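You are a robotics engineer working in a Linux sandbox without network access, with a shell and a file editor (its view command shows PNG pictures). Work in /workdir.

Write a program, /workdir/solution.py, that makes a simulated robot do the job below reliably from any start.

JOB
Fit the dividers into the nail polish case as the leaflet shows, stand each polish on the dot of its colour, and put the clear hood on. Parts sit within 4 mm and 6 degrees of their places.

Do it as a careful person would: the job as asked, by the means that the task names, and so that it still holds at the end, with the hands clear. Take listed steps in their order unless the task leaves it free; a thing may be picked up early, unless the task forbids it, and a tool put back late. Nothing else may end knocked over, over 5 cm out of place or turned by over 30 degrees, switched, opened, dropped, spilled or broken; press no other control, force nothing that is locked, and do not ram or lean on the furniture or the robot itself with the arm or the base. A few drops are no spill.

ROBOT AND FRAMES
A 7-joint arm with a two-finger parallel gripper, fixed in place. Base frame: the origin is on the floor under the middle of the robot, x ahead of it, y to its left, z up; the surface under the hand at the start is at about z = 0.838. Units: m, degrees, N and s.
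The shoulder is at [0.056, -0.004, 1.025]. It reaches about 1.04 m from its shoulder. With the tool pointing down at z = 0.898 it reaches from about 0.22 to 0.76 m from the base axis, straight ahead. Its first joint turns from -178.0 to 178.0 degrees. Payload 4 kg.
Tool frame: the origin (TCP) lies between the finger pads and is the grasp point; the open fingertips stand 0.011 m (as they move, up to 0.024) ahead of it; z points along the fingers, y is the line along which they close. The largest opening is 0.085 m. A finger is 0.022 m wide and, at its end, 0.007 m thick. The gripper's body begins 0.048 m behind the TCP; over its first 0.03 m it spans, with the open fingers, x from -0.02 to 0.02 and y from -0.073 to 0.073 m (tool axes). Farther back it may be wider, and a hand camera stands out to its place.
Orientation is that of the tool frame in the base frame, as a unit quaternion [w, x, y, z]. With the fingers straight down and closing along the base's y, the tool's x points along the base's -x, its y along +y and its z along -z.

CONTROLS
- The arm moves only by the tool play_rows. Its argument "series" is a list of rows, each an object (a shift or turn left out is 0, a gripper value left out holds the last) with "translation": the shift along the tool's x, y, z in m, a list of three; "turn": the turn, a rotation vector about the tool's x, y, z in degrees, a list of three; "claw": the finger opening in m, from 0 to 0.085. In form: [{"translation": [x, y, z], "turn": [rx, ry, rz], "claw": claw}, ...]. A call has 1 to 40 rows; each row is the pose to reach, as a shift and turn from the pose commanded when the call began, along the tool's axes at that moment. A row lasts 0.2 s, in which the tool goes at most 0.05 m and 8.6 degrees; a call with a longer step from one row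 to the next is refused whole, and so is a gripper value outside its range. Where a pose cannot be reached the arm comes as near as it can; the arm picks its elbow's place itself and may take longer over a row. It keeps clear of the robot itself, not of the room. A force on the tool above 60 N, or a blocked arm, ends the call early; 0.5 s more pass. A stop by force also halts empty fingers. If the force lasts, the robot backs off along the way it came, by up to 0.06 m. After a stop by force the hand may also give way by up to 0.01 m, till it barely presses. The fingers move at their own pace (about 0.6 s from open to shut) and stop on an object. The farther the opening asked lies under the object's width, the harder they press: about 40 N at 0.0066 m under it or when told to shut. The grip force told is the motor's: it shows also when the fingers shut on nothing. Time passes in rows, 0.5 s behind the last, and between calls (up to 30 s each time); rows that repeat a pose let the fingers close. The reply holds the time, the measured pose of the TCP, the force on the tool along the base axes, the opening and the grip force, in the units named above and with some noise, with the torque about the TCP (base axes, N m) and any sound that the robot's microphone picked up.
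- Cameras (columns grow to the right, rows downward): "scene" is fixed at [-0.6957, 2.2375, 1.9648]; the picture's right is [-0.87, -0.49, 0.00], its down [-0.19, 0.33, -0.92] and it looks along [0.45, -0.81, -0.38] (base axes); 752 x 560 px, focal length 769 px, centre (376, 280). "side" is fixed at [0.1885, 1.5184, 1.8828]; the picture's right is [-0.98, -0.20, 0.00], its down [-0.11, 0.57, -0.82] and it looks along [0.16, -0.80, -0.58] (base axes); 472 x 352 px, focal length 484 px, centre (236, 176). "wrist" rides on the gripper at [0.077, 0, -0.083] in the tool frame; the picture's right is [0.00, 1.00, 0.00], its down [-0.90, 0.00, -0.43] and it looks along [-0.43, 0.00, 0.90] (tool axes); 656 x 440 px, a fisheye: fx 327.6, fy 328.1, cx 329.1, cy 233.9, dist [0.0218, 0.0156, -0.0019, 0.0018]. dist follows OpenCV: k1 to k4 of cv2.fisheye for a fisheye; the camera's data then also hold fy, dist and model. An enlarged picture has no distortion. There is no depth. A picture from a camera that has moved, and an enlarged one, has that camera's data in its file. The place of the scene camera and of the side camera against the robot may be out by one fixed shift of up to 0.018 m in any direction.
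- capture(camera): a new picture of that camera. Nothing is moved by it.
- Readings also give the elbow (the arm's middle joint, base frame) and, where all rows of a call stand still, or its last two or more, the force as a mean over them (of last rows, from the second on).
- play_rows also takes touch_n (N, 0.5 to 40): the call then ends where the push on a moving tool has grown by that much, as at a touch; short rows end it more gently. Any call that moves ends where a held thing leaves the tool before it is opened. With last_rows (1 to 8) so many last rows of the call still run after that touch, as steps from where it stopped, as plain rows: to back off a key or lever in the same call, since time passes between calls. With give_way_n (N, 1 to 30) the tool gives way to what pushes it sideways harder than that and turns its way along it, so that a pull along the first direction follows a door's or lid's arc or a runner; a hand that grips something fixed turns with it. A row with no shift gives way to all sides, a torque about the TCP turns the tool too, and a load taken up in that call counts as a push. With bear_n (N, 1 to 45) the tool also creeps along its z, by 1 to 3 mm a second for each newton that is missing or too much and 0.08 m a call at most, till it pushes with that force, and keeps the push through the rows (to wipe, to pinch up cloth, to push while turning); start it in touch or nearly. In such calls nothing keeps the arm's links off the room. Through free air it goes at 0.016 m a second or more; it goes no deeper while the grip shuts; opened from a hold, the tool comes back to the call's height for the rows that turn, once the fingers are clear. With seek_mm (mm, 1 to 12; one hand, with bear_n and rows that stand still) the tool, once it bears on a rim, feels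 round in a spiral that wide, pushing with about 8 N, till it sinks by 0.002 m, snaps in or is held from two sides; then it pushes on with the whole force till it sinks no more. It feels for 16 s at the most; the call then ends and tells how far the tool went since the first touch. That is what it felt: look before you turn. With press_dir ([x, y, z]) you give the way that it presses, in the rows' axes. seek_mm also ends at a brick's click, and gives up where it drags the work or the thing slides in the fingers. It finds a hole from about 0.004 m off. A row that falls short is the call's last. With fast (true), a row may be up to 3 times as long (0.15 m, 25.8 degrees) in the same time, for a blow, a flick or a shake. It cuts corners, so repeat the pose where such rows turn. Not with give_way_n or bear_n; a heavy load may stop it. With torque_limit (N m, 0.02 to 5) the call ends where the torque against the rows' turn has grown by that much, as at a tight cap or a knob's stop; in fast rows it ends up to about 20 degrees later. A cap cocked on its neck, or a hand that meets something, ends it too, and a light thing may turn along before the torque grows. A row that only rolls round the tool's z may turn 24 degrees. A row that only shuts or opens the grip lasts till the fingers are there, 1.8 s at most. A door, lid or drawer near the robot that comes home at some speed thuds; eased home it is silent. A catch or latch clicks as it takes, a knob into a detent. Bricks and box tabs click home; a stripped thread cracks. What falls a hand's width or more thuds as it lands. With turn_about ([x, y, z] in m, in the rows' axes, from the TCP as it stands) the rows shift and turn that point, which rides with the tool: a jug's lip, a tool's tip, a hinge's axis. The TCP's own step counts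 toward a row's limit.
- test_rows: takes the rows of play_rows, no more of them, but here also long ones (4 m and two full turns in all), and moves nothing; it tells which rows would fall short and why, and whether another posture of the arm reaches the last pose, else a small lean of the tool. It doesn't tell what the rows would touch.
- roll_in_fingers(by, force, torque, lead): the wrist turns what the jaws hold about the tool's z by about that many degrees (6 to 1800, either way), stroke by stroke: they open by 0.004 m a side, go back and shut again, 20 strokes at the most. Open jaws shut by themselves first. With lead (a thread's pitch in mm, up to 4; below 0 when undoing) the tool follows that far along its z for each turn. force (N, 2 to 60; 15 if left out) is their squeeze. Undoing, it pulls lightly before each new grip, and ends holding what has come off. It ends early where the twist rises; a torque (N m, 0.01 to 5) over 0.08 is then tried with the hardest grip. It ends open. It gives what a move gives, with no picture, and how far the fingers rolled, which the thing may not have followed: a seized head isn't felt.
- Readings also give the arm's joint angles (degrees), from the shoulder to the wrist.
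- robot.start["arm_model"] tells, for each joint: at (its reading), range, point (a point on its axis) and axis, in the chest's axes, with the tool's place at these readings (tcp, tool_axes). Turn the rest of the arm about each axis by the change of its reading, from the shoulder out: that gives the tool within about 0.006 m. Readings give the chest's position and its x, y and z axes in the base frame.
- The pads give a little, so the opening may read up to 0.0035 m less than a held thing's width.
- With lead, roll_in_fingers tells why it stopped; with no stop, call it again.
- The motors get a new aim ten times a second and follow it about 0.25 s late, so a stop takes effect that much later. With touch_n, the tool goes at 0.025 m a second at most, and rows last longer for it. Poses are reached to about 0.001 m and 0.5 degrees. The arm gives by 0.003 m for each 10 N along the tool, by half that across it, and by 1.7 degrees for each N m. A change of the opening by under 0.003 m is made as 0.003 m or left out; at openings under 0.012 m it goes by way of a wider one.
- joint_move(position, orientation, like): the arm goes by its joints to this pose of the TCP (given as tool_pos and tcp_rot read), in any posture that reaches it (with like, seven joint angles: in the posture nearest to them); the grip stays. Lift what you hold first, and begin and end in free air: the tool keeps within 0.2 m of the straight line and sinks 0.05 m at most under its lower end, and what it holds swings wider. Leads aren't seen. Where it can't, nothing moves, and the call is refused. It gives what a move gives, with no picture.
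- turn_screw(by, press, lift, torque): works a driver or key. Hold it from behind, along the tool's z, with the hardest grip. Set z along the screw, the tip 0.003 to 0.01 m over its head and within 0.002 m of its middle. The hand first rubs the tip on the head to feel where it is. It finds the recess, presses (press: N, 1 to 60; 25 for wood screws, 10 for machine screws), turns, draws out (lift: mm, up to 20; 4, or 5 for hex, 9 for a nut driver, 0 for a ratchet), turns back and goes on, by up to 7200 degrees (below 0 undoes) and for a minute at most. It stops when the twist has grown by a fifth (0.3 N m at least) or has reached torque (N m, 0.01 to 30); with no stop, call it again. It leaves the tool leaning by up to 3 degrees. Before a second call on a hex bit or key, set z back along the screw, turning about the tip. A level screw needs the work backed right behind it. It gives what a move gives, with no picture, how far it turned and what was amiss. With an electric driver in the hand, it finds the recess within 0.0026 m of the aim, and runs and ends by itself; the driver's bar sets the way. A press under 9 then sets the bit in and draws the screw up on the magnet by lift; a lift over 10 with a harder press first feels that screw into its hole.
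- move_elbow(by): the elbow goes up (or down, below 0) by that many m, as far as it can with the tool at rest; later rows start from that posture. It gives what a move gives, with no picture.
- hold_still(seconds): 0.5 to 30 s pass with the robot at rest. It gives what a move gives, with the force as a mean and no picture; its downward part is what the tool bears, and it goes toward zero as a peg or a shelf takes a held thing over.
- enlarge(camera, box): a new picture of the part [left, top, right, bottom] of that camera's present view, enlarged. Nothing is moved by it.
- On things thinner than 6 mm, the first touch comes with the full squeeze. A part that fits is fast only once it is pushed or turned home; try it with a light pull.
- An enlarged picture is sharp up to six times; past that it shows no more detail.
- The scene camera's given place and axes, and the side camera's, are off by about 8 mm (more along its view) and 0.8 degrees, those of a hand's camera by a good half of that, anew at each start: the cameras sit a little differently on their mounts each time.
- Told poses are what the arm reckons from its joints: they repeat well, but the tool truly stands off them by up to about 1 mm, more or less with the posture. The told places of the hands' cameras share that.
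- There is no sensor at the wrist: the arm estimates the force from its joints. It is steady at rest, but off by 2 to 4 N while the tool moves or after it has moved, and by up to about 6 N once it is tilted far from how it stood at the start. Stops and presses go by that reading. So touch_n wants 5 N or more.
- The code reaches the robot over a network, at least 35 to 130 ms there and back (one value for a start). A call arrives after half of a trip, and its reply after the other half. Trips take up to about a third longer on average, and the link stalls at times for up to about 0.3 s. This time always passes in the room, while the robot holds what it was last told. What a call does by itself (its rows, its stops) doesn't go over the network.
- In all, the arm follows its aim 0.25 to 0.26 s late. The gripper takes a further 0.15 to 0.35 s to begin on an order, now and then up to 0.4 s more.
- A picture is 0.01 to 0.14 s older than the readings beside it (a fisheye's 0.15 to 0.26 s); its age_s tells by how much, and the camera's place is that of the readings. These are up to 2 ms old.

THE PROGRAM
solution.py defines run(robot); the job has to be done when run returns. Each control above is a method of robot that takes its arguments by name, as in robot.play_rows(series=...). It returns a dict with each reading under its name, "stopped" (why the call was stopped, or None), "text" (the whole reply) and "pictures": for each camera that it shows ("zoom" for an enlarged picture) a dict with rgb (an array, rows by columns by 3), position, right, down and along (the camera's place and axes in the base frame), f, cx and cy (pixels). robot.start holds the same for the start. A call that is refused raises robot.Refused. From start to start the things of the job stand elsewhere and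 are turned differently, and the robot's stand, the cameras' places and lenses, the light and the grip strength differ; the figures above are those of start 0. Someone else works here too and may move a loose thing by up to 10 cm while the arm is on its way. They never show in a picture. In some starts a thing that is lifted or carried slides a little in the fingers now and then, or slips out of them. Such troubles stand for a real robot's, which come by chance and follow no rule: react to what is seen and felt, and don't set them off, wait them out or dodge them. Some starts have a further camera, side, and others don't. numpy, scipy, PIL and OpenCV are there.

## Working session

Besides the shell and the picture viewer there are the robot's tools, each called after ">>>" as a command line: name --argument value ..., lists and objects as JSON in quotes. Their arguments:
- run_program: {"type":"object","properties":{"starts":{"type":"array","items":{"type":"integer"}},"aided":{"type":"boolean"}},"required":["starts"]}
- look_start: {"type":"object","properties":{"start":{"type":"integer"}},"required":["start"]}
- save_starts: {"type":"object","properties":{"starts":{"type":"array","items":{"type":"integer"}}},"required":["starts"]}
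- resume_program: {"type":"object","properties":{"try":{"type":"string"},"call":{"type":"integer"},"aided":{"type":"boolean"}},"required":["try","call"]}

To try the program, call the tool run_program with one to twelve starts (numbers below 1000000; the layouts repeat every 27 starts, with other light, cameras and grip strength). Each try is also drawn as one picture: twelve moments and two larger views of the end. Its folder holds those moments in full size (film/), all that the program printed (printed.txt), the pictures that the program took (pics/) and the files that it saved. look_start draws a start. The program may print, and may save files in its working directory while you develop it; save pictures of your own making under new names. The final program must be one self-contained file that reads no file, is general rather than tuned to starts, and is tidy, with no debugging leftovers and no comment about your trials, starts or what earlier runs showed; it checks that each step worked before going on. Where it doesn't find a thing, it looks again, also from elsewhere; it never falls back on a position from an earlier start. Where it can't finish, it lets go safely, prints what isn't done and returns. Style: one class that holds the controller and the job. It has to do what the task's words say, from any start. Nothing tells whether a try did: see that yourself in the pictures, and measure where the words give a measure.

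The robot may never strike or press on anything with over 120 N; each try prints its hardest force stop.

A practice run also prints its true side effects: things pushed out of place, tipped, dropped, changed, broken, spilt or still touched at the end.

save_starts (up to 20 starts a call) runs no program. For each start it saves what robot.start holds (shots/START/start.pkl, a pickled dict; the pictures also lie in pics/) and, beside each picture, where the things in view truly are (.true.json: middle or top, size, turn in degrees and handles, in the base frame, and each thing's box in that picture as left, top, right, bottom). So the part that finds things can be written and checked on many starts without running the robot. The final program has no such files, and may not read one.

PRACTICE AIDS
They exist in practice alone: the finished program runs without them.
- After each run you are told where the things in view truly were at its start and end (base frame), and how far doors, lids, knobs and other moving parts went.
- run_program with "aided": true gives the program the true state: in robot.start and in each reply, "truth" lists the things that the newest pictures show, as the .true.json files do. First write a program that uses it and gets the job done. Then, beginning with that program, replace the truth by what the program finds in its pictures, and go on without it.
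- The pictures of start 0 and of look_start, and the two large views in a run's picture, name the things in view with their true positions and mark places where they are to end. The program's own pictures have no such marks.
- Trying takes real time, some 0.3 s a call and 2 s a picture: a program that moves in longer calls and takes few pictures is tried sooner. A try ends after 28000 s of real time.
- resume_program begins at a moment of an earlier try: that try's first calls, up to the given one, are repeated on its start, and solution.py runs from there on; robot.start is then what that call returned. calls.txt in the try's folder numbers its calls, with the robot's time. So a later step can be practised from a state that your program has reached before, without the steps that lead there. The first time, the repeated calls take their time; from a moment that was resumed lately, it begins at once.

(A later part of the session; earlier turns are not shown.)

View /workdir/v/m.png

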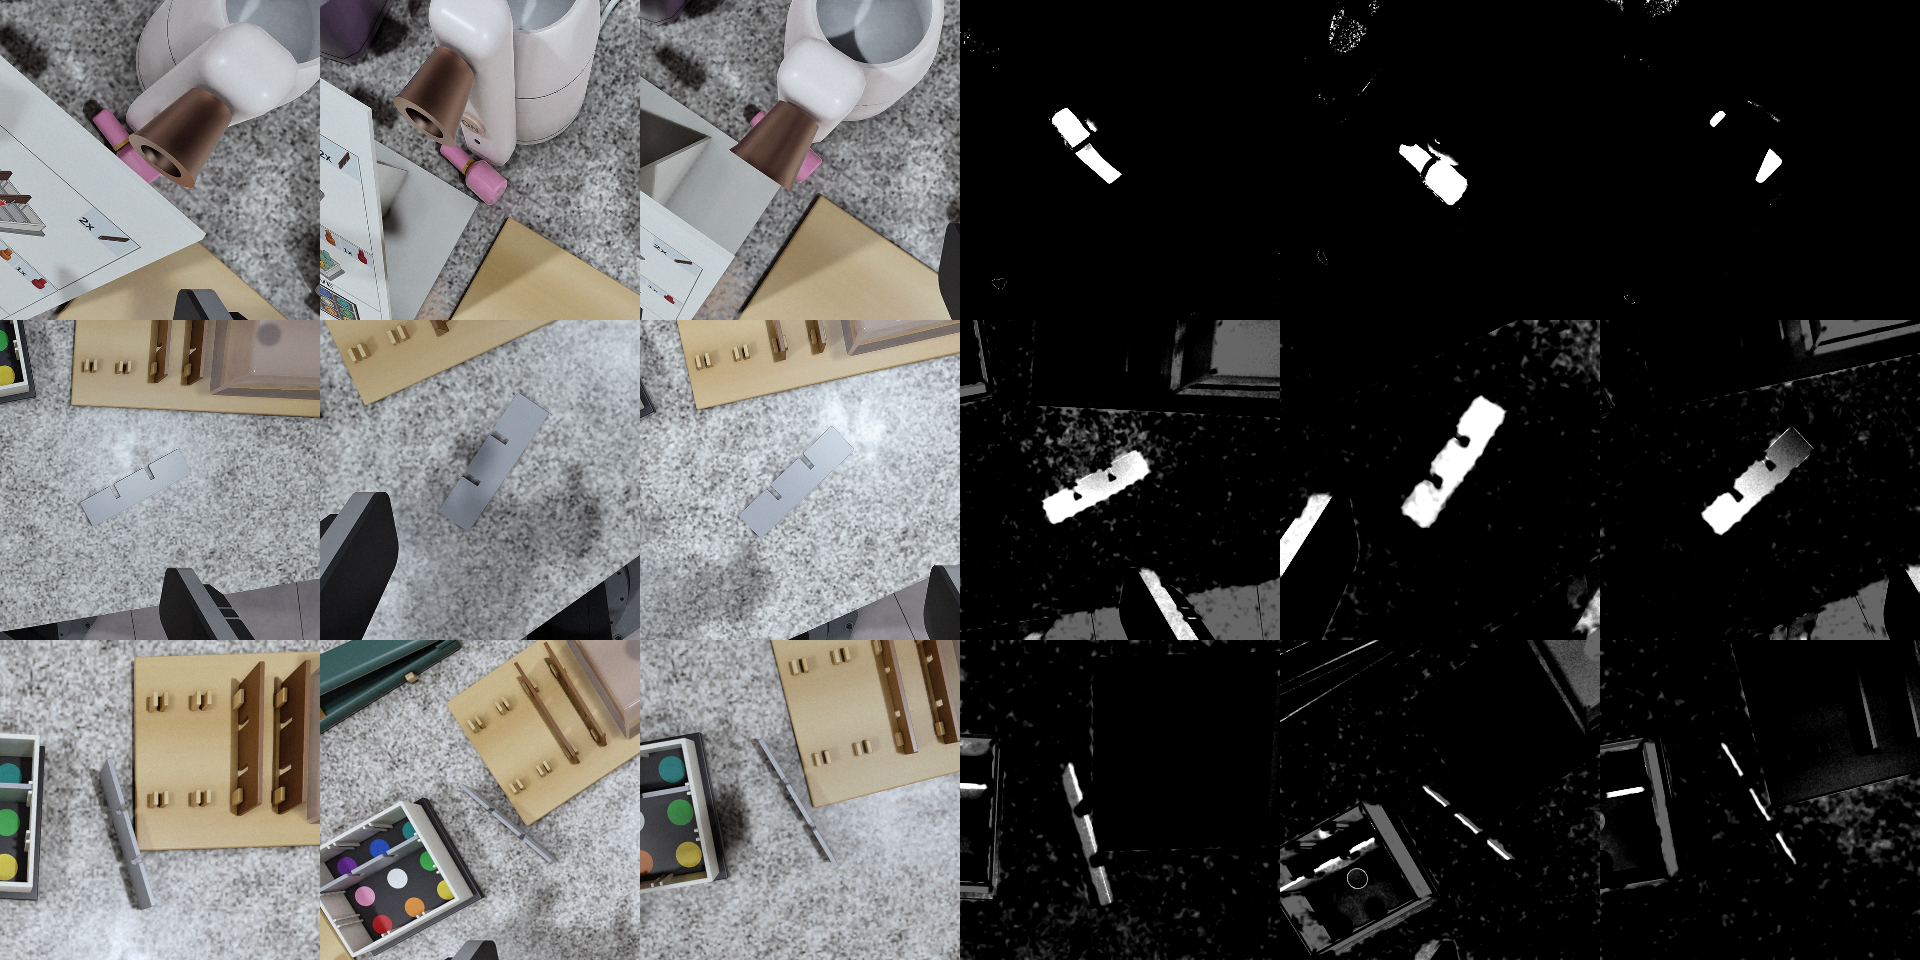

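```bash
cd /workdir && ls && wc -l src/* && cat mk.py
```

```text
all.txt
dev.py
drop.py
e1.py
ed.py
ev.py
fin.py
good_014.py
lg.sh
ls.sh
mk.py
mos.py
mv.py
old
pics
pz.py
rec.py
replay.py
res.py
runs
shots
sl.py
sol.py
solution.py
src
src_030
src_ctx4_before
src_old1
st.py
start0
t10.py
t100.py
t11.py
t12.py
t20.py
t21.py
t22.py
t23.py
t24.py
t25.py
t26.py
t30.py
t31.py
t32.py
t33.py
t34.py
t35.py
t36.py
t37.py
t40.py
t41.py
t42.py
t43.py
t44.py
t45.py
t46.py
t47.py
t48.py
t49.py
t50.py
t51.py
t52.py
t53.py
t54.py
t55.py
t56.py
t57.py
t58.py
t59.py
t6.py
t60.py
t61.py
t62.py
t63.py
t64.py
t65.py
t66.py
t67.py
t68.py
t69.py
t7.py
t70.py
t71.py
t72.py
t73.py
t74.py
t75.py
t76.py
t77.py
t78.py
t79.py
t8.py
t80.py
t81.py
t82.py
t83.py
t84.py
t85.py
t86.py
t87.py
t88.py
t89.py
t9.py
t90.py
t91.py
t92.py
t93.py
t94.py
t95.py
t96.py
t97.py
t98.py
t99.py
tr.py
v
x1.py
x1b.py
x2.py
x3.py
x4.py
x5.py
x6.py
   302 src/a_head.py
   262 src/b_fit.py
   303 src/c_find.py
   218 src/d_room.py
    63 src/e_arm.py
   220 src/e_plan.py
   656 src/f_robot.py
  2024 total
"""python3 mk.py [--final] [extra files]: build solution.py. Lines ending in #D are for development only."""
import glob,sys,re
final='--final' in sys.argv
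src=''.join(open(f).read() for f in sorted(glob.glob('/workdir/src/*.py')))
if final:
    src=''.join(l for l in src.splitlines(True) if not l.rstrip().endswith('#D'))
else:
    src+=open('/workdir/rec.py').read()+''.join(open(f).read() for f in sys.argv[1:])
open('/workdir/solution.py','w').write(src)
```

```bash
cd /workdir && cat src/a_head.py src/b_fit.py
```

```text
"""Assemble the nail polish case: dividers, nine polishes, hood."""
from collections import Counter
from contextlib import suppress
from itertools import product
from types import SimpleNamespace as Record

import cv2
import numpy as np
from scipy import ndimage
from scipy.optimize import least_squares
from scipy.spatial import cKDTree
from scipy.spatial.transform import Rotation

# Measures in m. Heights of parts count from their own foot.
COUNTER = 0.838
BOARD = COUNTER + 0.008
FLOOR = COUNTER + 0.012
WALL = 0.034
BASE = np.array([0.078, 0.069])
RIM = np.array([0.0707, 0.0616])
PITCH = np.array([0.046, 0.040])
DOT = 0.012
PLATE, BEVEL = 0.004, 0.001
LENGTH = {'grey': 0.1312, 'brown': 0.1132}
SLOT = {'grey': 0.023, 'brown': 0.020}
HOOD = np.array([0.0755, 0.0665, 0.0787])
KNOB, KNOB_TOP = 0.012, 0.104
BODY = np.array([[0.0, 0.014], [0.001, 0.0149], [0.029, 0.0149], [0.031, 0.0136], [0.036, 0.008]])
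CAP = np.array([[0.037, 0.0082], [0.0705, 0.0076], [0.072, 0.006]])
TALL = CAP[-1, 0]

# The leaflet's order, with each dot's place in the case's own axes.
DOTS = {'teal': (1, 1), 'blue': (0, 1), 'purple': (-1, 1),
        'green': (1, 0), 'white': (0, 0), 'pink': (-1, 0),
        'yellow': (1, -1), 'orange': (0, -1), 'red': (-1, -1)}
# A colour's range of hue, how softly that ends, and the saturations at which it is full and gone again.
PAINT = {'teal': (165, 192, 10, 0.33, 2), 'blue': (215, 240, 10, 0.40, 2), 'purple': (262, 292, 10, 0.40, 2),
         'green': (95, 145, 12, 0.36, 2), 'pink': (308, 343, 8, 0.18, 0.62), 'yellow': (51, 66, 4, 0.38, 2),
         'orange': (20, 34, 4, 0.52, 2), 'red': (348, 371, 7, 0.52, 2), 'wood': (37, 48, 4, 0.20, 0.8),
         'brown': (8, 30, 5, 0.30, 2), 'brass': (44, 58, 4, 0.48, 2)}
# Red, green and blue against the counter's: the case's floor, and the bright surfaces that may burn out in a picture.
FLOOR_COLOUR = np.array([0.46, 0.47, 0.508])
BRIGHT = np.array([[1.1, 1.1, 1.1], [1.03, 0.95, 0.77], [1.03, 0.92, 0.66], [1.03, 0.6, 0.18], [1.23, 0.88, 0.46],
                   [1.04, 0.96, 0.27], [1.27, 1.26, 0.63], [1.01, 0.69, 0.8], [1.22, 0.95, 1.13], [1.1, 0.33, 0.25],
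                   [1.14, 0.44, 0.51], [0.84, 0.52, 1.14], [0.43, 0.68, 1.25], [0.42, 0.99, 0.54], [0.39, 0.99, 1.03]])

UP = np.array([0.0, 0.0, 1.0])
MIDDLE = WALL / 2 * UP
CAMERA = np.array([0.077, 0.0, -0.083])
CAMERA_AXES = np.array([[0.0, -0.9028, -0.43], [1.0, 0.0, 0.0], [0.0, -0.43, 0.9028]])
OPEN = 0.085
RECENT_LAYERS = {}


# ------------------------------------------------------------------ geometry

def unit(v):
    return v / np.maximum(np.linalg.norm(v, axis=-1, keepdims=True), 1e-12)


def ramp(x, low, high):
    return np.clip((x - low) / (high - low), 0.0, 1.0)


def wrap(angle, period=2 * np.pi):
    return (angle + period / 2) % period - period / 2


def spin(vector):
    return cv2.Rodrigues(np.asarray(vector, float))[0]


def turn_of(axes):
    return Rotation.from_matrix(axes).as_rotvec()


def heading(angle):
    return np.array([np.cos(angle), np.sin(angle), 0.0])


def azimuth(v):
    return np.arctan2(v[1], v[0])


def level(point, z):
    return np.array([point[0], point[1], z])


def pose(place, axes):
    matrix = np.eye(4)
    matrix[:3, :3], matrix[:3, 3] = axes, place
    return matrix


def flat_pose(x, y, z, yaw):
    return pose([x, y, z], spin(yaw * UP))


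def shifted(frame, shift):
    return pose(frame[:3, 3] + shift, frame[:3, :3])


def nudged(frame, change):
    """The frame shifted along, and turned about, its own axes."""
    return frame @ pose(change[:3], spin(change[3:6]))


def change_between(frame, other):
    change = np.linalg.inv(frame) @ other
    return np.concatenate([change[:3, 3], turn_of(change[:3, :3])])


def carry(frame, points):
    return points @ frame[:3, :3].T + frame[:3, 3]


def tilt_of(frame):
    return np.degrees(np.arccos(np.clip(frame[2, 2], -1, 1)))


def along(axis):
    """Axes whose z is the given direction."""
    x = unit(np.cross(axis, UP)) if abs(axis[2]) < 0.9 else unit(np.cross([0.0, 1.0, 0.0], axis))
    return np.column_stack([x, np.cross(axis, x), axis])


def hand_axes(yaw, lean=0.0):
    """Fingers down, the tool's x along yaw, the fingers leaning that way by lean."""
    return spin(yaw * UP) @ np.diag([1.0, -1.0, -1.0]) @ spin([0.0, lean, 0.0])


def reach_of_tips(opening):
    """How far the fingertips stand ahead of the TCP."""
    return 0.024 - 0.93 * (0.0571 - np.sqrt(0.0571 ** 2 - (opening / 2 - 0.005) ** 2))


def corners(xs, ys, zs):
    return np.array([[x, y, z] for x in xs for y in ys for z in zs])


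def finger_hulls(opening):
    """The fingers and their links as convex point sets in the tool's axes."""
    y, tip = opening / 2, reach_of_tips(opening)
    knee = 0.062 + 0.011 * opening / OPEN
    hulls = [np.vstack([corners((-0.011, 0.011), (y, y + 0.0075), (tip,)),
                        corners((-0.011, 0.011), (y, y + 0.013), (tip - 0.018, tip - 0.038))]),
             np.vstack([corners((-0.018, 0.018), (y, y + 0.029), (tip - 0.038,)),
                        corners((-0.02, 0.02), (0.004, knee), (-0.062, -0.078))])]
    return hulls + [hull * [1, -1, 1] for hull in hulls]


# ------------------------------------------------------------------ pictures

def project(view, points):
    local = (points - view.place) @ view.axes
    x, y, z = local[..., 0], local[..., 1], local[..., 2]
    if view.dist is None:
        scale = 1 / np.maximum(z, 1e-3)
    else:
        radius = np.maximum(np.hypot(x, y), 1e-9)
        angle = np.arctan2(radius, z)
        scale = angle * np.polyval([*view.dist[::-1], 1.0], np.minimum(angle, 1.4) ** 2) / radius
    return np.stack([view.fx * x * scale + view.cx, view.fy * y * scale + view.cy], -1)


def sample(image, pixels):
    """The image's values at these pixels, 0 outside it."""
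    flat = np.clip(pixels.reshape(-1, 2), -9, 9999).astype(np.float32)
    grid = np.vstack([flat, np.zeros((1024 - len(flat) % 1024, 2), np.float32)]).reshape(-1, 1024, 2)
    values = cv2.remap(np.asarray(image, np.float32), grid, None, cv2.INTER_LINEAR)
    return values.reshape(-1, *image.shape[2:])[:len(flat)].reshape(*pixels.shape[:-1], *image.shape[2:])


def blur(image, sigma):
    return cv2.GaussianBlur(image, (0, 0), sigma)


def aim(view, mount):
    """Set the view's place and axes from the told ones and the camera's error on its mount."""
    true = nudged(view.told, mount)
    view.place, view.axes = true[:3, 3], true[:3, :3]
    view.tool = view.told @ np.linalg.inv(pose(CAMERA, CAMERA_AXES))


def restored(rgb, balance):
    """The picture with its burnt-out channels raised to those of the bright surface that would look most alike."""
    shades = (BRIGHT[:, None] * np.linspace(0.6, 1.3, 36)[:, None] / balance).reshape(-1, 3)
    lost = np.maximum(shades - 254, 0)
    image, burnt = rgb.astype(np.uint16), rgb.max(-1) > 248
    _, nearest = cKDTree(np.column_stack([shades - lost, 0.1 * lost.max(1)])).query(np.pad(rgb[burnt], ((0, 0), (0, 1))))
    image[burnt] += lost[nearest].astype(np.uint16)
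    return image


def read_view(picture, mount, balance, opening):
    left, _, right = np.linalg.svd(np.column_stack([picture[k] for k in ('right', 'down', 'along')]))
    fisheye = picture.get('model') == 'fisheye'
    view = Record(told=pose(picture['position'], left @ right), fx=picture['f'],
                  fy=picture.get('fy', picture['f']), cx=picture['cx'] - 0.3 * fisheye,
                  cy=picture['cy'] - 0.4 * fisheye, dist=np.array(picture['dist']) if fisheye else None,
                  rgb=restored(picture['rgb'], balance), balance=np.float32(balance), token=object(),
                  ground=np.zeros(picture['rgb'].shape[:2], bool))
    aim(view, mount)
    clear = np.ones(view.rgb.shape[:2], np.uint8)
    for hull in finger_hulls(opening) + [corners((-0.021, 0.021), (-0.043, 0.043), (-0.048, -0.078))]:
        dense = (hull[:, None, None] + np.linspace(0, 1, 5)[:, None] * (hull - hull[:, None])[:, :, None])
        pixels = np.clip(project(view, carry(view.tool, dense.reshape(-1, 3))), -2e4, 2e4)
        cv2.fillConvexPoly(clear, cv2.convexHull(pixels.round().astype(np.int32)), 0)
    margin = 2 * int(0.012 * view.fx) + 1
    view.clear = cv2.erode(clear, np.ones((margin, margin), np.uint8))
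    return view


def speckle(view):
    """Where an enlarged picture shows the counter's grain, whose edges run every way."""
    millimetre = np.clip(view.fx * 1e-3 * max(-view.axes[2, 2], 0.5) / (view.place[2] - COUNTER), 1.3, 12)
    smooth = blur(layer(view, 'edges')[..., 0], 0.5 * millimetre)
    slopes = np.stack([cv2.Sobel(smooth, -1, 1, 0), cv2.Sobel(smooth, -1, 0, 1)]) * millimetre / 8
    dx, dy = slopes / (np.hypot(*slopes) + 0.02)
    xx, xy, yy = (blur(square, 1.5 * millimetre) for square in (dx * dx, dx * dy, dy * dy))
    return ramp(blur(xx + yy - np.hypot(xx - yy, 2 * xy), millimetre), 0.06, 0.2)


def hsv_of(view):
    return cv2.split(cv2.cvtColor(blur(view.rgb * view.balance, 0.8), cv2.COLOR_RGB2HSV))


def log_of(view):
    return np.log(blur(view.rgb * view.balance, 0.7) + 0.1)


def draw_layer(view, name):
    if name == 'edges':
        red, green, blue = cv2.split(log_of(view))
        return cv2.merge([(red + green + blue) / 3, 2 * (red - green), 2 * (green - blue)])
    if name == 'tint':
        return np.clip(log_of(view) @ np.float32([2.5, -5, 2.5]), -0.45, 0.35)
    if name == 'ground':
        return speckle(view) if view.dist is None else view.ground
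    hue, saturation, value = hsv_of(view)
    if name == 'slate':
        bluish = ramp(blur(log_of(view) @ np.float32([-1, 0, 1]), 1.2), 0.05, 0.09)
        return layer(view, 'grey') * ramp(value, 0.4, 0.6) * (0.4 + 0.6 * bluish)
    if name == 'light':
        return np.log(value + 0.1)
    if name == 'dark':
        return ramp(value, 0.75, 0.4) * ramp(saturation, 0.45, 0.3)
    if name in ('white', 'grey'):
        return (ramp(saturation, 0.24, 0.14) * ramp(log_of(view) @ np.float32([0.5, 0.5, -1]), 0.16, 0.07)
                * (ramp(value, 0.4, 0.7) if name == 'white' else ramp(value, 1.35, 1.15)) * (1 - layer(view, 'ground')))
    low, high, soft, full, gone = PAINT[name]
    return (ramp(abs(wrap(hue - (low + high) / 2, 360)) - (high - low) / 2, soft, 0) * ramp(value, 0.05, 0.12)
            * ramp(saturation, 0.6 * full, full) * ramp(saturation, gone, gone - 0.12))


def layer(view, name):
    """A picture of how much each pixel looks like the named colour or kind of surface."""
    key = view.token, name
    image = RECENT_LAYERS.pop(key) if key in RECENT_LAYERS else np.asarray(draw_layer(view, name), np.float32)
    RECENT_LAYERS[key] = image
    while sum(kept.nbytes for kept in RECENT_LAYERS.values()) > 55e6:
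        del RECENT_LAYERS[next(iter(RECENT_LAYERS))]
    return image


def plan_grid(low, high, step):
    xs, ys = np.arange(low[0], high[0], step), np.arange(low[1], high[1], step)
    return np.stack([*np.meshgrid(xs, ys), np.zeros((len(ys), len(xs)))], -1).astype(np.float32)


def plan_map(views, name, grid, z):
    """A layer seen from above on the plane at z, as a mean over the views."""
    total, weight = np.zeros(grid.shape[:-1], np.float32), 0.3
    for view in views:
        pixels = project(view, grid + z * UP)
        clear = sample(view.clear, pixels)
        total, weight = total + clear * sample(layer(view, name), pixels), weight + clear
    return (total / weight).astype(np.float32)


def peaks(score, count, apart):
    rows, columns = np.nonzero(score == ndimage.maximum_filter(score, apart))
    order = np.argsort(-score[rows, columns])[:count]
    return list(zip(rows[order], columns[order]))


def scan(views, pattern, centre, reach, yaws, count, step=0.002):
    """The best (score, x, y, yaw) of a pattern of (layer, z, points, weight) near the centre."""
    half = int(max(np.linalg.norm(points, axis=1).max() for _, _, points, _ in pattern) / step) + 2
    grid = plan_grid(centre[:2] - reach - half * step, centre[:2] + reach + half * step, step)
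    maps = {key: blur(plan_map(views, key[0], grid, key[1]), 0.7) for key in {part[:2] for part in pattern}}
    rows, columns = grid.shape[0] - 2 * half, grid.shape[1] - 2 * half
    best, best_yaw = np.full((rows, columns), -9, np.float32), np.zeros((rows, columns))
    for yaw in yaws:
        score = np.zeros((rows, columns), np.float32)
        for name, z, points, weight in pattern:
            for i, j in np.round(points @ spin(yaw * UP)[:2, :2].T / step).astype(int) + half:
                score += maps[name, z][j:j + rows, i:i + columns] * np.float32(weight / len(points))
        best_yaw[score > best] = yaw
        best = np.maximum(best, score)
    return [(float(best[j, i]), *grid[j + half, i + half, :2].astype(float), best_yaw[j, i])
            for j, i in peaks(best, count, int(0.03 / step))]


# ------------------------------------------------------------------ outlines
# An outline gives, for a camera at `eye` in the thing's own axes, points on the thing's edges,
# the tangent at each (half the stretch that the point stands for) and the way out of the thing.

def line(start, end, out, spacing=0.008):
    start, end = np.array(start, float), np.array(end, float)
    count = max(1, round(np.linalg.norm(end - start) / spacing))
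    points = start + (np.arange(count)[:, None] + 0.5) / count * (end - start)
    return np.hstack([points, np.tile((end - start) / count * 0.45, (count, 1)), np.tile(out, (count, 1))])


def ring(centre, radius, count):
    out = np.array([heading(a) for a in np.arange(count) * 2 * np.pi / count])
    return np.hstack([centre + radius * out, np.cross(UP, out) * radius * 1.6 / count, out])


def frame_lines(half, z, inset=0.004, sign=1):
    (a, b), (c, d) = half, half - inset
    return np.vstack([line([-c, s * b, z], [c, s * b, z], [0, s * sign, 0]) for s in (-1, 1)]
                     + [line([s * a, -d, z], [s * a, d, z], [s * sign, 0, 0]) for s in (-1, 1)])


def box_edges(low, high, eye, creases=True, spacing=0.008):
    """The edges of a box that the eye sees: its silhouette and, if asked, those inside it."""
    found = []
    for k in range(3):
        i, j = (k + 1) % 3, (k + 2) % 3
        for si, sj in ((-1, -1), (-1, 1), (1, -1), (1, 1)):
            start, out = np.array(low, float), np.zeros(3)
            start[i], start[j] = (low, high)[si > 0][i], (low, high)[sj > 0][j]
            out[i], out[j] = si, sj
            faces = int(si * (eye[i] - start[i]) > 0) + int(sj * (eye[j] - start[j]) > 0)
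            if faces == 1 or (faces == 2 and creases):
                end = start.copy()
                end[k] = high[k]
                found.append(line(start, end, out, spacing))
    return np.vstack(found)


def behind(points, eye, z):
    """Where the lines from the eye to the points cross the height z."""
    return points[:, :2] + (eye[:2] - points[:, :2]) * (z - points[:, 2:3]) / (eye[2] - points[:, 2:3])


def dots_outline(eye, colours=DOTS):
    edges = np.vstack([ring(level(PITCH * DOTS[colour], 0.0), DOT, 16) for colour in colours])
    return edges[np.all(abs(behind(edges[:, :3], eye, WALL)) < RIM - 0.008, axis=1)]


def case_outline(eye):
    base = box_edges(level(-BASE, -0.012), level(BASE, 0.0), eye, creases=False)
    base = base[np.any(abs(behind(base[:, :3], eye, WALL)) > RIM + 0.002, axis=1)]
    return np.vstack([frame_lines(RIM, WALL), frame_lines(RIM - PLATE, WALL, sign=-1), base])


def divider_outline(eye, kind):
    half, slot = LENGTH[kind] / 2, SLOT[kind]
    edges = box_edges([-half, -PLATE / 2, 0.0], [half, PLATE / 2, WALL], eye, spacing=0.005)
    open_side = WALL if kind == 'grey' else 0.0
    edges = edges[(abs(abs(edges[:, 0]) - slot) > 0.0045) | (abs(edges[:, 2] - open_side) > 1e-4)]
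    near = np.sign(eye[1]) * PLATE / 2
    cuts = [line([x, near, WALL / 2], [x, near, open_side], [-side, 0, 0], 0.006)
            for side in (-1, 1) for x in (side * 0.0026 - slot, side * 0.0026 + slot)]
    if kind == 'grey':
        cuts += [line([x, -PLATE / 2, WALL], [x, PLATE / 2, WALL], [-side, 0, 0])
                 for side in (-1, 1) for x in (side * 0.0028 - slot, side * 0.0028 + slot)]
    return np.vstack([edges] + cuts)


def divider_ends(eye, kind):
    """The short edges, with their bevels, that an eye in the divider's own plane sees."""
    half, low = LENGTH[kind] / 2, WALL - BEVEL
    marks = [(half + BEVEL, BEVEL), (half + BEVEL, low), (half, WALL), (-half, WALL)]
    if kind == 'grey':
        marks += [(slot + x, z) for slot in (-SLOT[kind], SLOT[kind]) for x, z in ((0.0036, WALL), (-0.0026, low), (-0.0036, WALL))]
    return np.array([[np.sign(eye[0]) * x, 0, z, 0, 0.0013, 0, 1, 0, 0] for x, z in marks])


def hood_outline(eye):
    return box_edges(level(-HOOD, 0.0), HOOD, eye, creases=False, spacing=0.012)


def turned_outline(eye, profile, spacing=0.006):
    """The silhouette of a convex turned part, given as rows of height and radius."""
    ray = unit(profile[:, 0].mean() * UP - eye)
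    side = unit(np.cross(UP, ray) + [1e-9, 0.0, 0.0])
    ahead = np.cross(ray, side)
    angles = (np.arange(16) + 0.5) * np.pi / 8
    out = np.cos(angles)[:, None] * side + np.sin(angles)[:, None] * ahead
    rim = profile[np.argmax(out[:, 2:] * profile[:, 0] + np.hypot(out[:, :1], out[:, 1:2]) * profile[:, 1], 1)]
    parts = [np.hstack([rim[:, :1] * UP + rim[:, 1:] * unit(out * [1, 1, 0]), np.cross(ray, out) * 0.0012, out])]
    first, last = profile[profile[:, 1] > 0.9 * profile[:, 1].max()][[0, -1], 0]
    for height in np.arange(first + 0.003, last - 0.002, spacing / max(ahead[2], 0.2)):
        radius = np.interp(height, *profile.T)
        parts += [np.hstack([height * UP + s * radius * side, ahead * 0.002, s * side])[None] for s in (-1, 1)]
    return np.vstack(parts)


def covered(points, eye, profile, margin):
    """Whether the eye sees the points within a turned part's silhouette."""
    rays = unit(points - eye)
    heights = np.linspace(profile[0, 0], profile[-1, 0], 12)
    crossings = eye + rays[:, None] * ((heights - eye[2]) / np.where(abs(rays[:, 2:]) < 1e-6, 1e-6, rays[:, 2:]))[..., None]
    return np.any(np.hypot(crossings[..., 0], crossings[..., 1]) < np.interp(heights, *profile.T) + margin, 1)


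def polish_outline(eye):
    body, cap = turned_outline(eye, BODY), turned_outline(eye, CAP)
    return np.vstack([body[~covered(body[:, :3], eye, CAP, 0.002)], cap[~covered(cap[:, :3], eye, BODY, 0.002)]])


def collar_outline(eye):
    """The two edges of the gold ring under a bottle's cap, on the side that faces the eye."""
    edges = np.vstack([ring(height * UP, 0.0084, 24) for height in (0.037, 0.040)])
    facing = edges[:, 6:] @ unit(eye - 0.038 * UP) > 0.7 * np.hypot(*unit(eye - 0.038 * UP)[:2])
    edges[:, 6:] = np.sign(edges[:, 2:3] - 0.038) * UP
    return edges[facing & (unit(eye - 0.038 * UP)[2] > -0.5)]


def knob_outline(eye):
    return turned_outline(eye, np.array([[KNOB_TOP - 0.018, KNOB], [KNOB_TOP - 0.002, KNOB], [KNOB_TOP, KNOB - 0.002]]))


# ------------------------------------------------------------------ fitting

def eye_of(view, frame):
    return (view.place - frame[:3, 3]) @ frame[:3, :3]


def edge_probe(view, frame, outline):
    """The outline's points that the view shows, with their pixels, tangents and outward normals."""
    edges = outline(eye_of(view, frame))
    pixels, ahead, outside = project(view, carry(frame, np.stack(
        [edges[:, :3], edges[:, :3] + edges[:, 3:6], edges[:, :3] + 0.001 * edges[:, 6:]])))
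    tangents = ahead - pixels
    normals = unit(tangents[:, ::-1] * [1, -1])
    normals *= np.where(np.sum(normals * (outside - pixels), 1) < 0, -1, 1)[:, None]
    seen = (sample(view.clear, pixels) > 0.99) & (np.linalg.norm(tangents, axis=1) > 0.7)
    return edges[seen, :3], pixels[seen], tangents[seen], normals[seen]


def edge_strength(view, name, pixels, tangents, normals, span):
    """How strong an edge crosses each normal, pixel by pixel from -span to span."""
    steps = np.arange(-span - 1, span + 2)
    spots = (pixels[:, None, None] + steps[:, None, None] * normals[:, None, None]
             + np.linspace(-1, 1, 5)[:, None] * tangents[:, None, None])
    values = sample(layer(view, name), spots).mean(2)
    drop = values[:, :-2] - values[:, 2:]
    strength = np.linalg.norm(drop, axis=2) if drop.ndim == 3 else np.maximum(drop, 0)
    return strength * (sample(view.clear, spots[:, :, 2]) > 0.99)[:, 1:-1]


def nearest_edges(strength, expected, window):
    """The offset and strength of the best edge near each expected offset."""
    span, rows = strength.shape[1] // 2, np.arange(len(strength))
    offsets = np.arange(-span, span + 1)
    crest = np.zeros_like(strength)
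    crest[:, 1:-1] = strength[:, 1:-1] * (strength[:, 1:-1] >= np.maximum(strength[:, :-2], strength[:, 2:]))
    near = np.exp(-0.5 * ((offsets - expected[:, None]) / np.reshape(window, (-1, 1))) ** 2)
    k = np.clip(np.argmax(np.sqrt(crest) * near, 1), 1, 2 * span - 1)
    before, top, after = strength[rows, k - 1], crest[rows, k], strength[rows, k + 1]
    return k - span + np.clip(0.5 * (before - after) / np.minimum(before - 2 * top + after, -1e-6), -1, 1), top


def fit(views, frame, cues, spread, pivot=None, rounds=3):
    """Fit a thing's pose to its edges. cues: (outline, layer, weight); spread: the doubt about the
    pose, three shifts in mm and three turns in degrees, in its own axes or the pivot's. Gives the
    pose and, from 0 to 1, how well its edges are borne out."""
    offset_of_pivot = np.eye(4) if pivot is None else np.linalg.inv(frame) @ pivot

    def changed(by):
        return nudged(frame @ offset_of_pivot, by) @ np.linalg.inv(offset_of_pivot)

    spread = np.array(spread, float) * np.repeat([1e-3, np.pi / 180], 3)
    random, total, support = np.random.default_rng(0), np.zeros(6), 0.0
    for stage in range(rounds):
        reach = 0.3 ** stage
        rows = []
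        for view in views:
            for outline, name, weight in cues:
                points, pixels, tangents, normals = edge_probe(view, frame, outline)
                if not len(points):
                    continue
                moved = np.stack([carry(changed(1e-4 * way), points) for way in np.eye(6)])
                slope = np.sum((project(view, moved) - pixels) * normals, 2).T * spread * 1e4
                scale = view.fx * 1e-3 / np.linalg.norm(carry(frame, points) - view.place, axis=1)
                rows.append((view, name, pixels, tangents, normals, slope, scale, np.full(len(points), weight)))
        if not rows:
            return frame, 0.0
        slope, scale, weight = (np.concatenate([row[k] for row in rows]) for k in (5, 6, 7))
        span = int(np.clip(2.5 * reach * np.linalg.norm(slope, axis=1).max(), 8, 120))
        strength = np.vstack([edge_strength(*row[:5], span) for row in rows])
        typical = max(np.median(strength.max(1)), 0.04)
        merit = (strength / (strength + typical) * weight[:, None]).astype(np.float32)

        change, index = np.zeros(6), np.arange(len(slope))
        for width in reach * np.array([1.0, 0.5, 0.25, 0.1])[stage:]:
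            smooth = ndimage.gaussian_filter1d(merit, max(0.7, 0.15 * width * np.median(np.linalg.norm(slope, axis=1))))
            trials = change + width * random.standard_normal((1200, 6)) * random.uniform(0, 1.3, (1200, 1))
            at = np.clip(np.round(trials @ slope.T).astype(int) + span, 0, 2 * span)
            change = trials[np.argmax(smooth[index, at].sum(1) / weight.sum() - 0.004 * ((total + trials) ** 2).sum(1))]

        window = np.maximum(1.2, 0.5 * scale)
        for _ in range(4):
            offset, top = nearest_edges(strength, slope @ change, window)
            sure = top / (top + 0.5 * typical)
            trust = weight * sure / (1 + ((offset - slope @ change) / (0.6 * window)) ** 2) ** 2 / window ** 2
            change = np.linalg.solve(slope.T * trust @ slope + np.eye(6), slope.T @ (trust * offset) - total)
        borne = ramp(abs(offset - slope @ change), 1.6 * window, 0.8 * window) * ramp(top, 0.02, 0.08)
        support = float(np.sum(weight * borne) / (weight.sum() + 5))
        frame, total = changed(change * spread), total + change
    return frame, support


def contrast(views, frame, outline, name, depth=0.003):
    """How much more of a layer lies just inside the outline than just outside it."""
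    inside, outside, count = 0.0, 0.0, 8.0
    for view in views:
        edges = outline(eye_of(view, frame))
        pixels = project(view, carry(frame, edges[:, :3] + np.reshape([-depth, depth], (2, 1, 1)) * unit(edges[:, 6:])))
        seen = sample(view.clear, pixels).min(0)
        values = sample(layer(view, name), pixels) * seen
        inside, outside, count = inside + values[0].sum(), outside + values[1].sum(), count + seen.sum()
    return float((inside - outside) / count)


def balance_by_floor(views, case):
    """The colour balance for a camera in which the counter burns out, from the case's dark floor."""
    points = carry(case, corners(*zip(-PITCH / 2, PITCH / 2), (0.0,)))
    return FLOOR_COLOUR / np.median([sample(blur(view.rgb, 4), project(view, points)) for view in views], (0, 1))


def calibrate(views, case, mount):
    """Fit the camera's error on its mount, and the case's pose, to the dots in several views."""
    state = np.concatenate([mount, case[:3, 3], [azimuth(case[:3, 0])]])
    for window in (6.0, 3.0, 1.5):
        marks = []
        for view in views:
            aim(view, state[:6])
            guess = find_case([view], case[:3, 3], 0.05)[0][1] if window > 5 else flat_pose(*state[6:])
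            seen, support = fit([view], guess, [(dots_outline, 'light', 1.0)],
                                np.array([1, 1, 1, 0.15, 0.15, 0.4]) * window, rounds=2)
            points, pixels, tangents, normals = edge_probe(view, seen, dots_outline)
            if support > 0.5:
                offset, _ = nearest_edges(edge_strength(view, 'light', pixels, tangents, normals, 6), 0 * pixels[:, 0], 1.5)
                marks.append((view, points, pixels + offset[:, None] * normals, normals))

        def misfit(trial):
            errors = [trial[:3] / 0.004, trial[3:6] / 0.007, [(trial[8] - FLOOR) / 0.00005]]
            for mark_view, mark_points, mark_pixels, mark_normals in marks:
                aim(mark_view, trial[:6])
                error = np.sum((project(mark_view, carry(flat_pose(*trial[6:]), mark_points)) - mark_pixels) * mark_normals, 1)
                errors.append(error / (1 + (error / (2 * window)) ** 2) ** 0.25)
            return np.concatenate(errors)

        if len(marks) < 4:
            return None
        result = least_squares(misfit, state, x_scale=1e-3)
        state = result.x
    return (state[:6], flat_pose(*state[6:])) if np.median(abs(result.fun)) < 1.0 else None
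```

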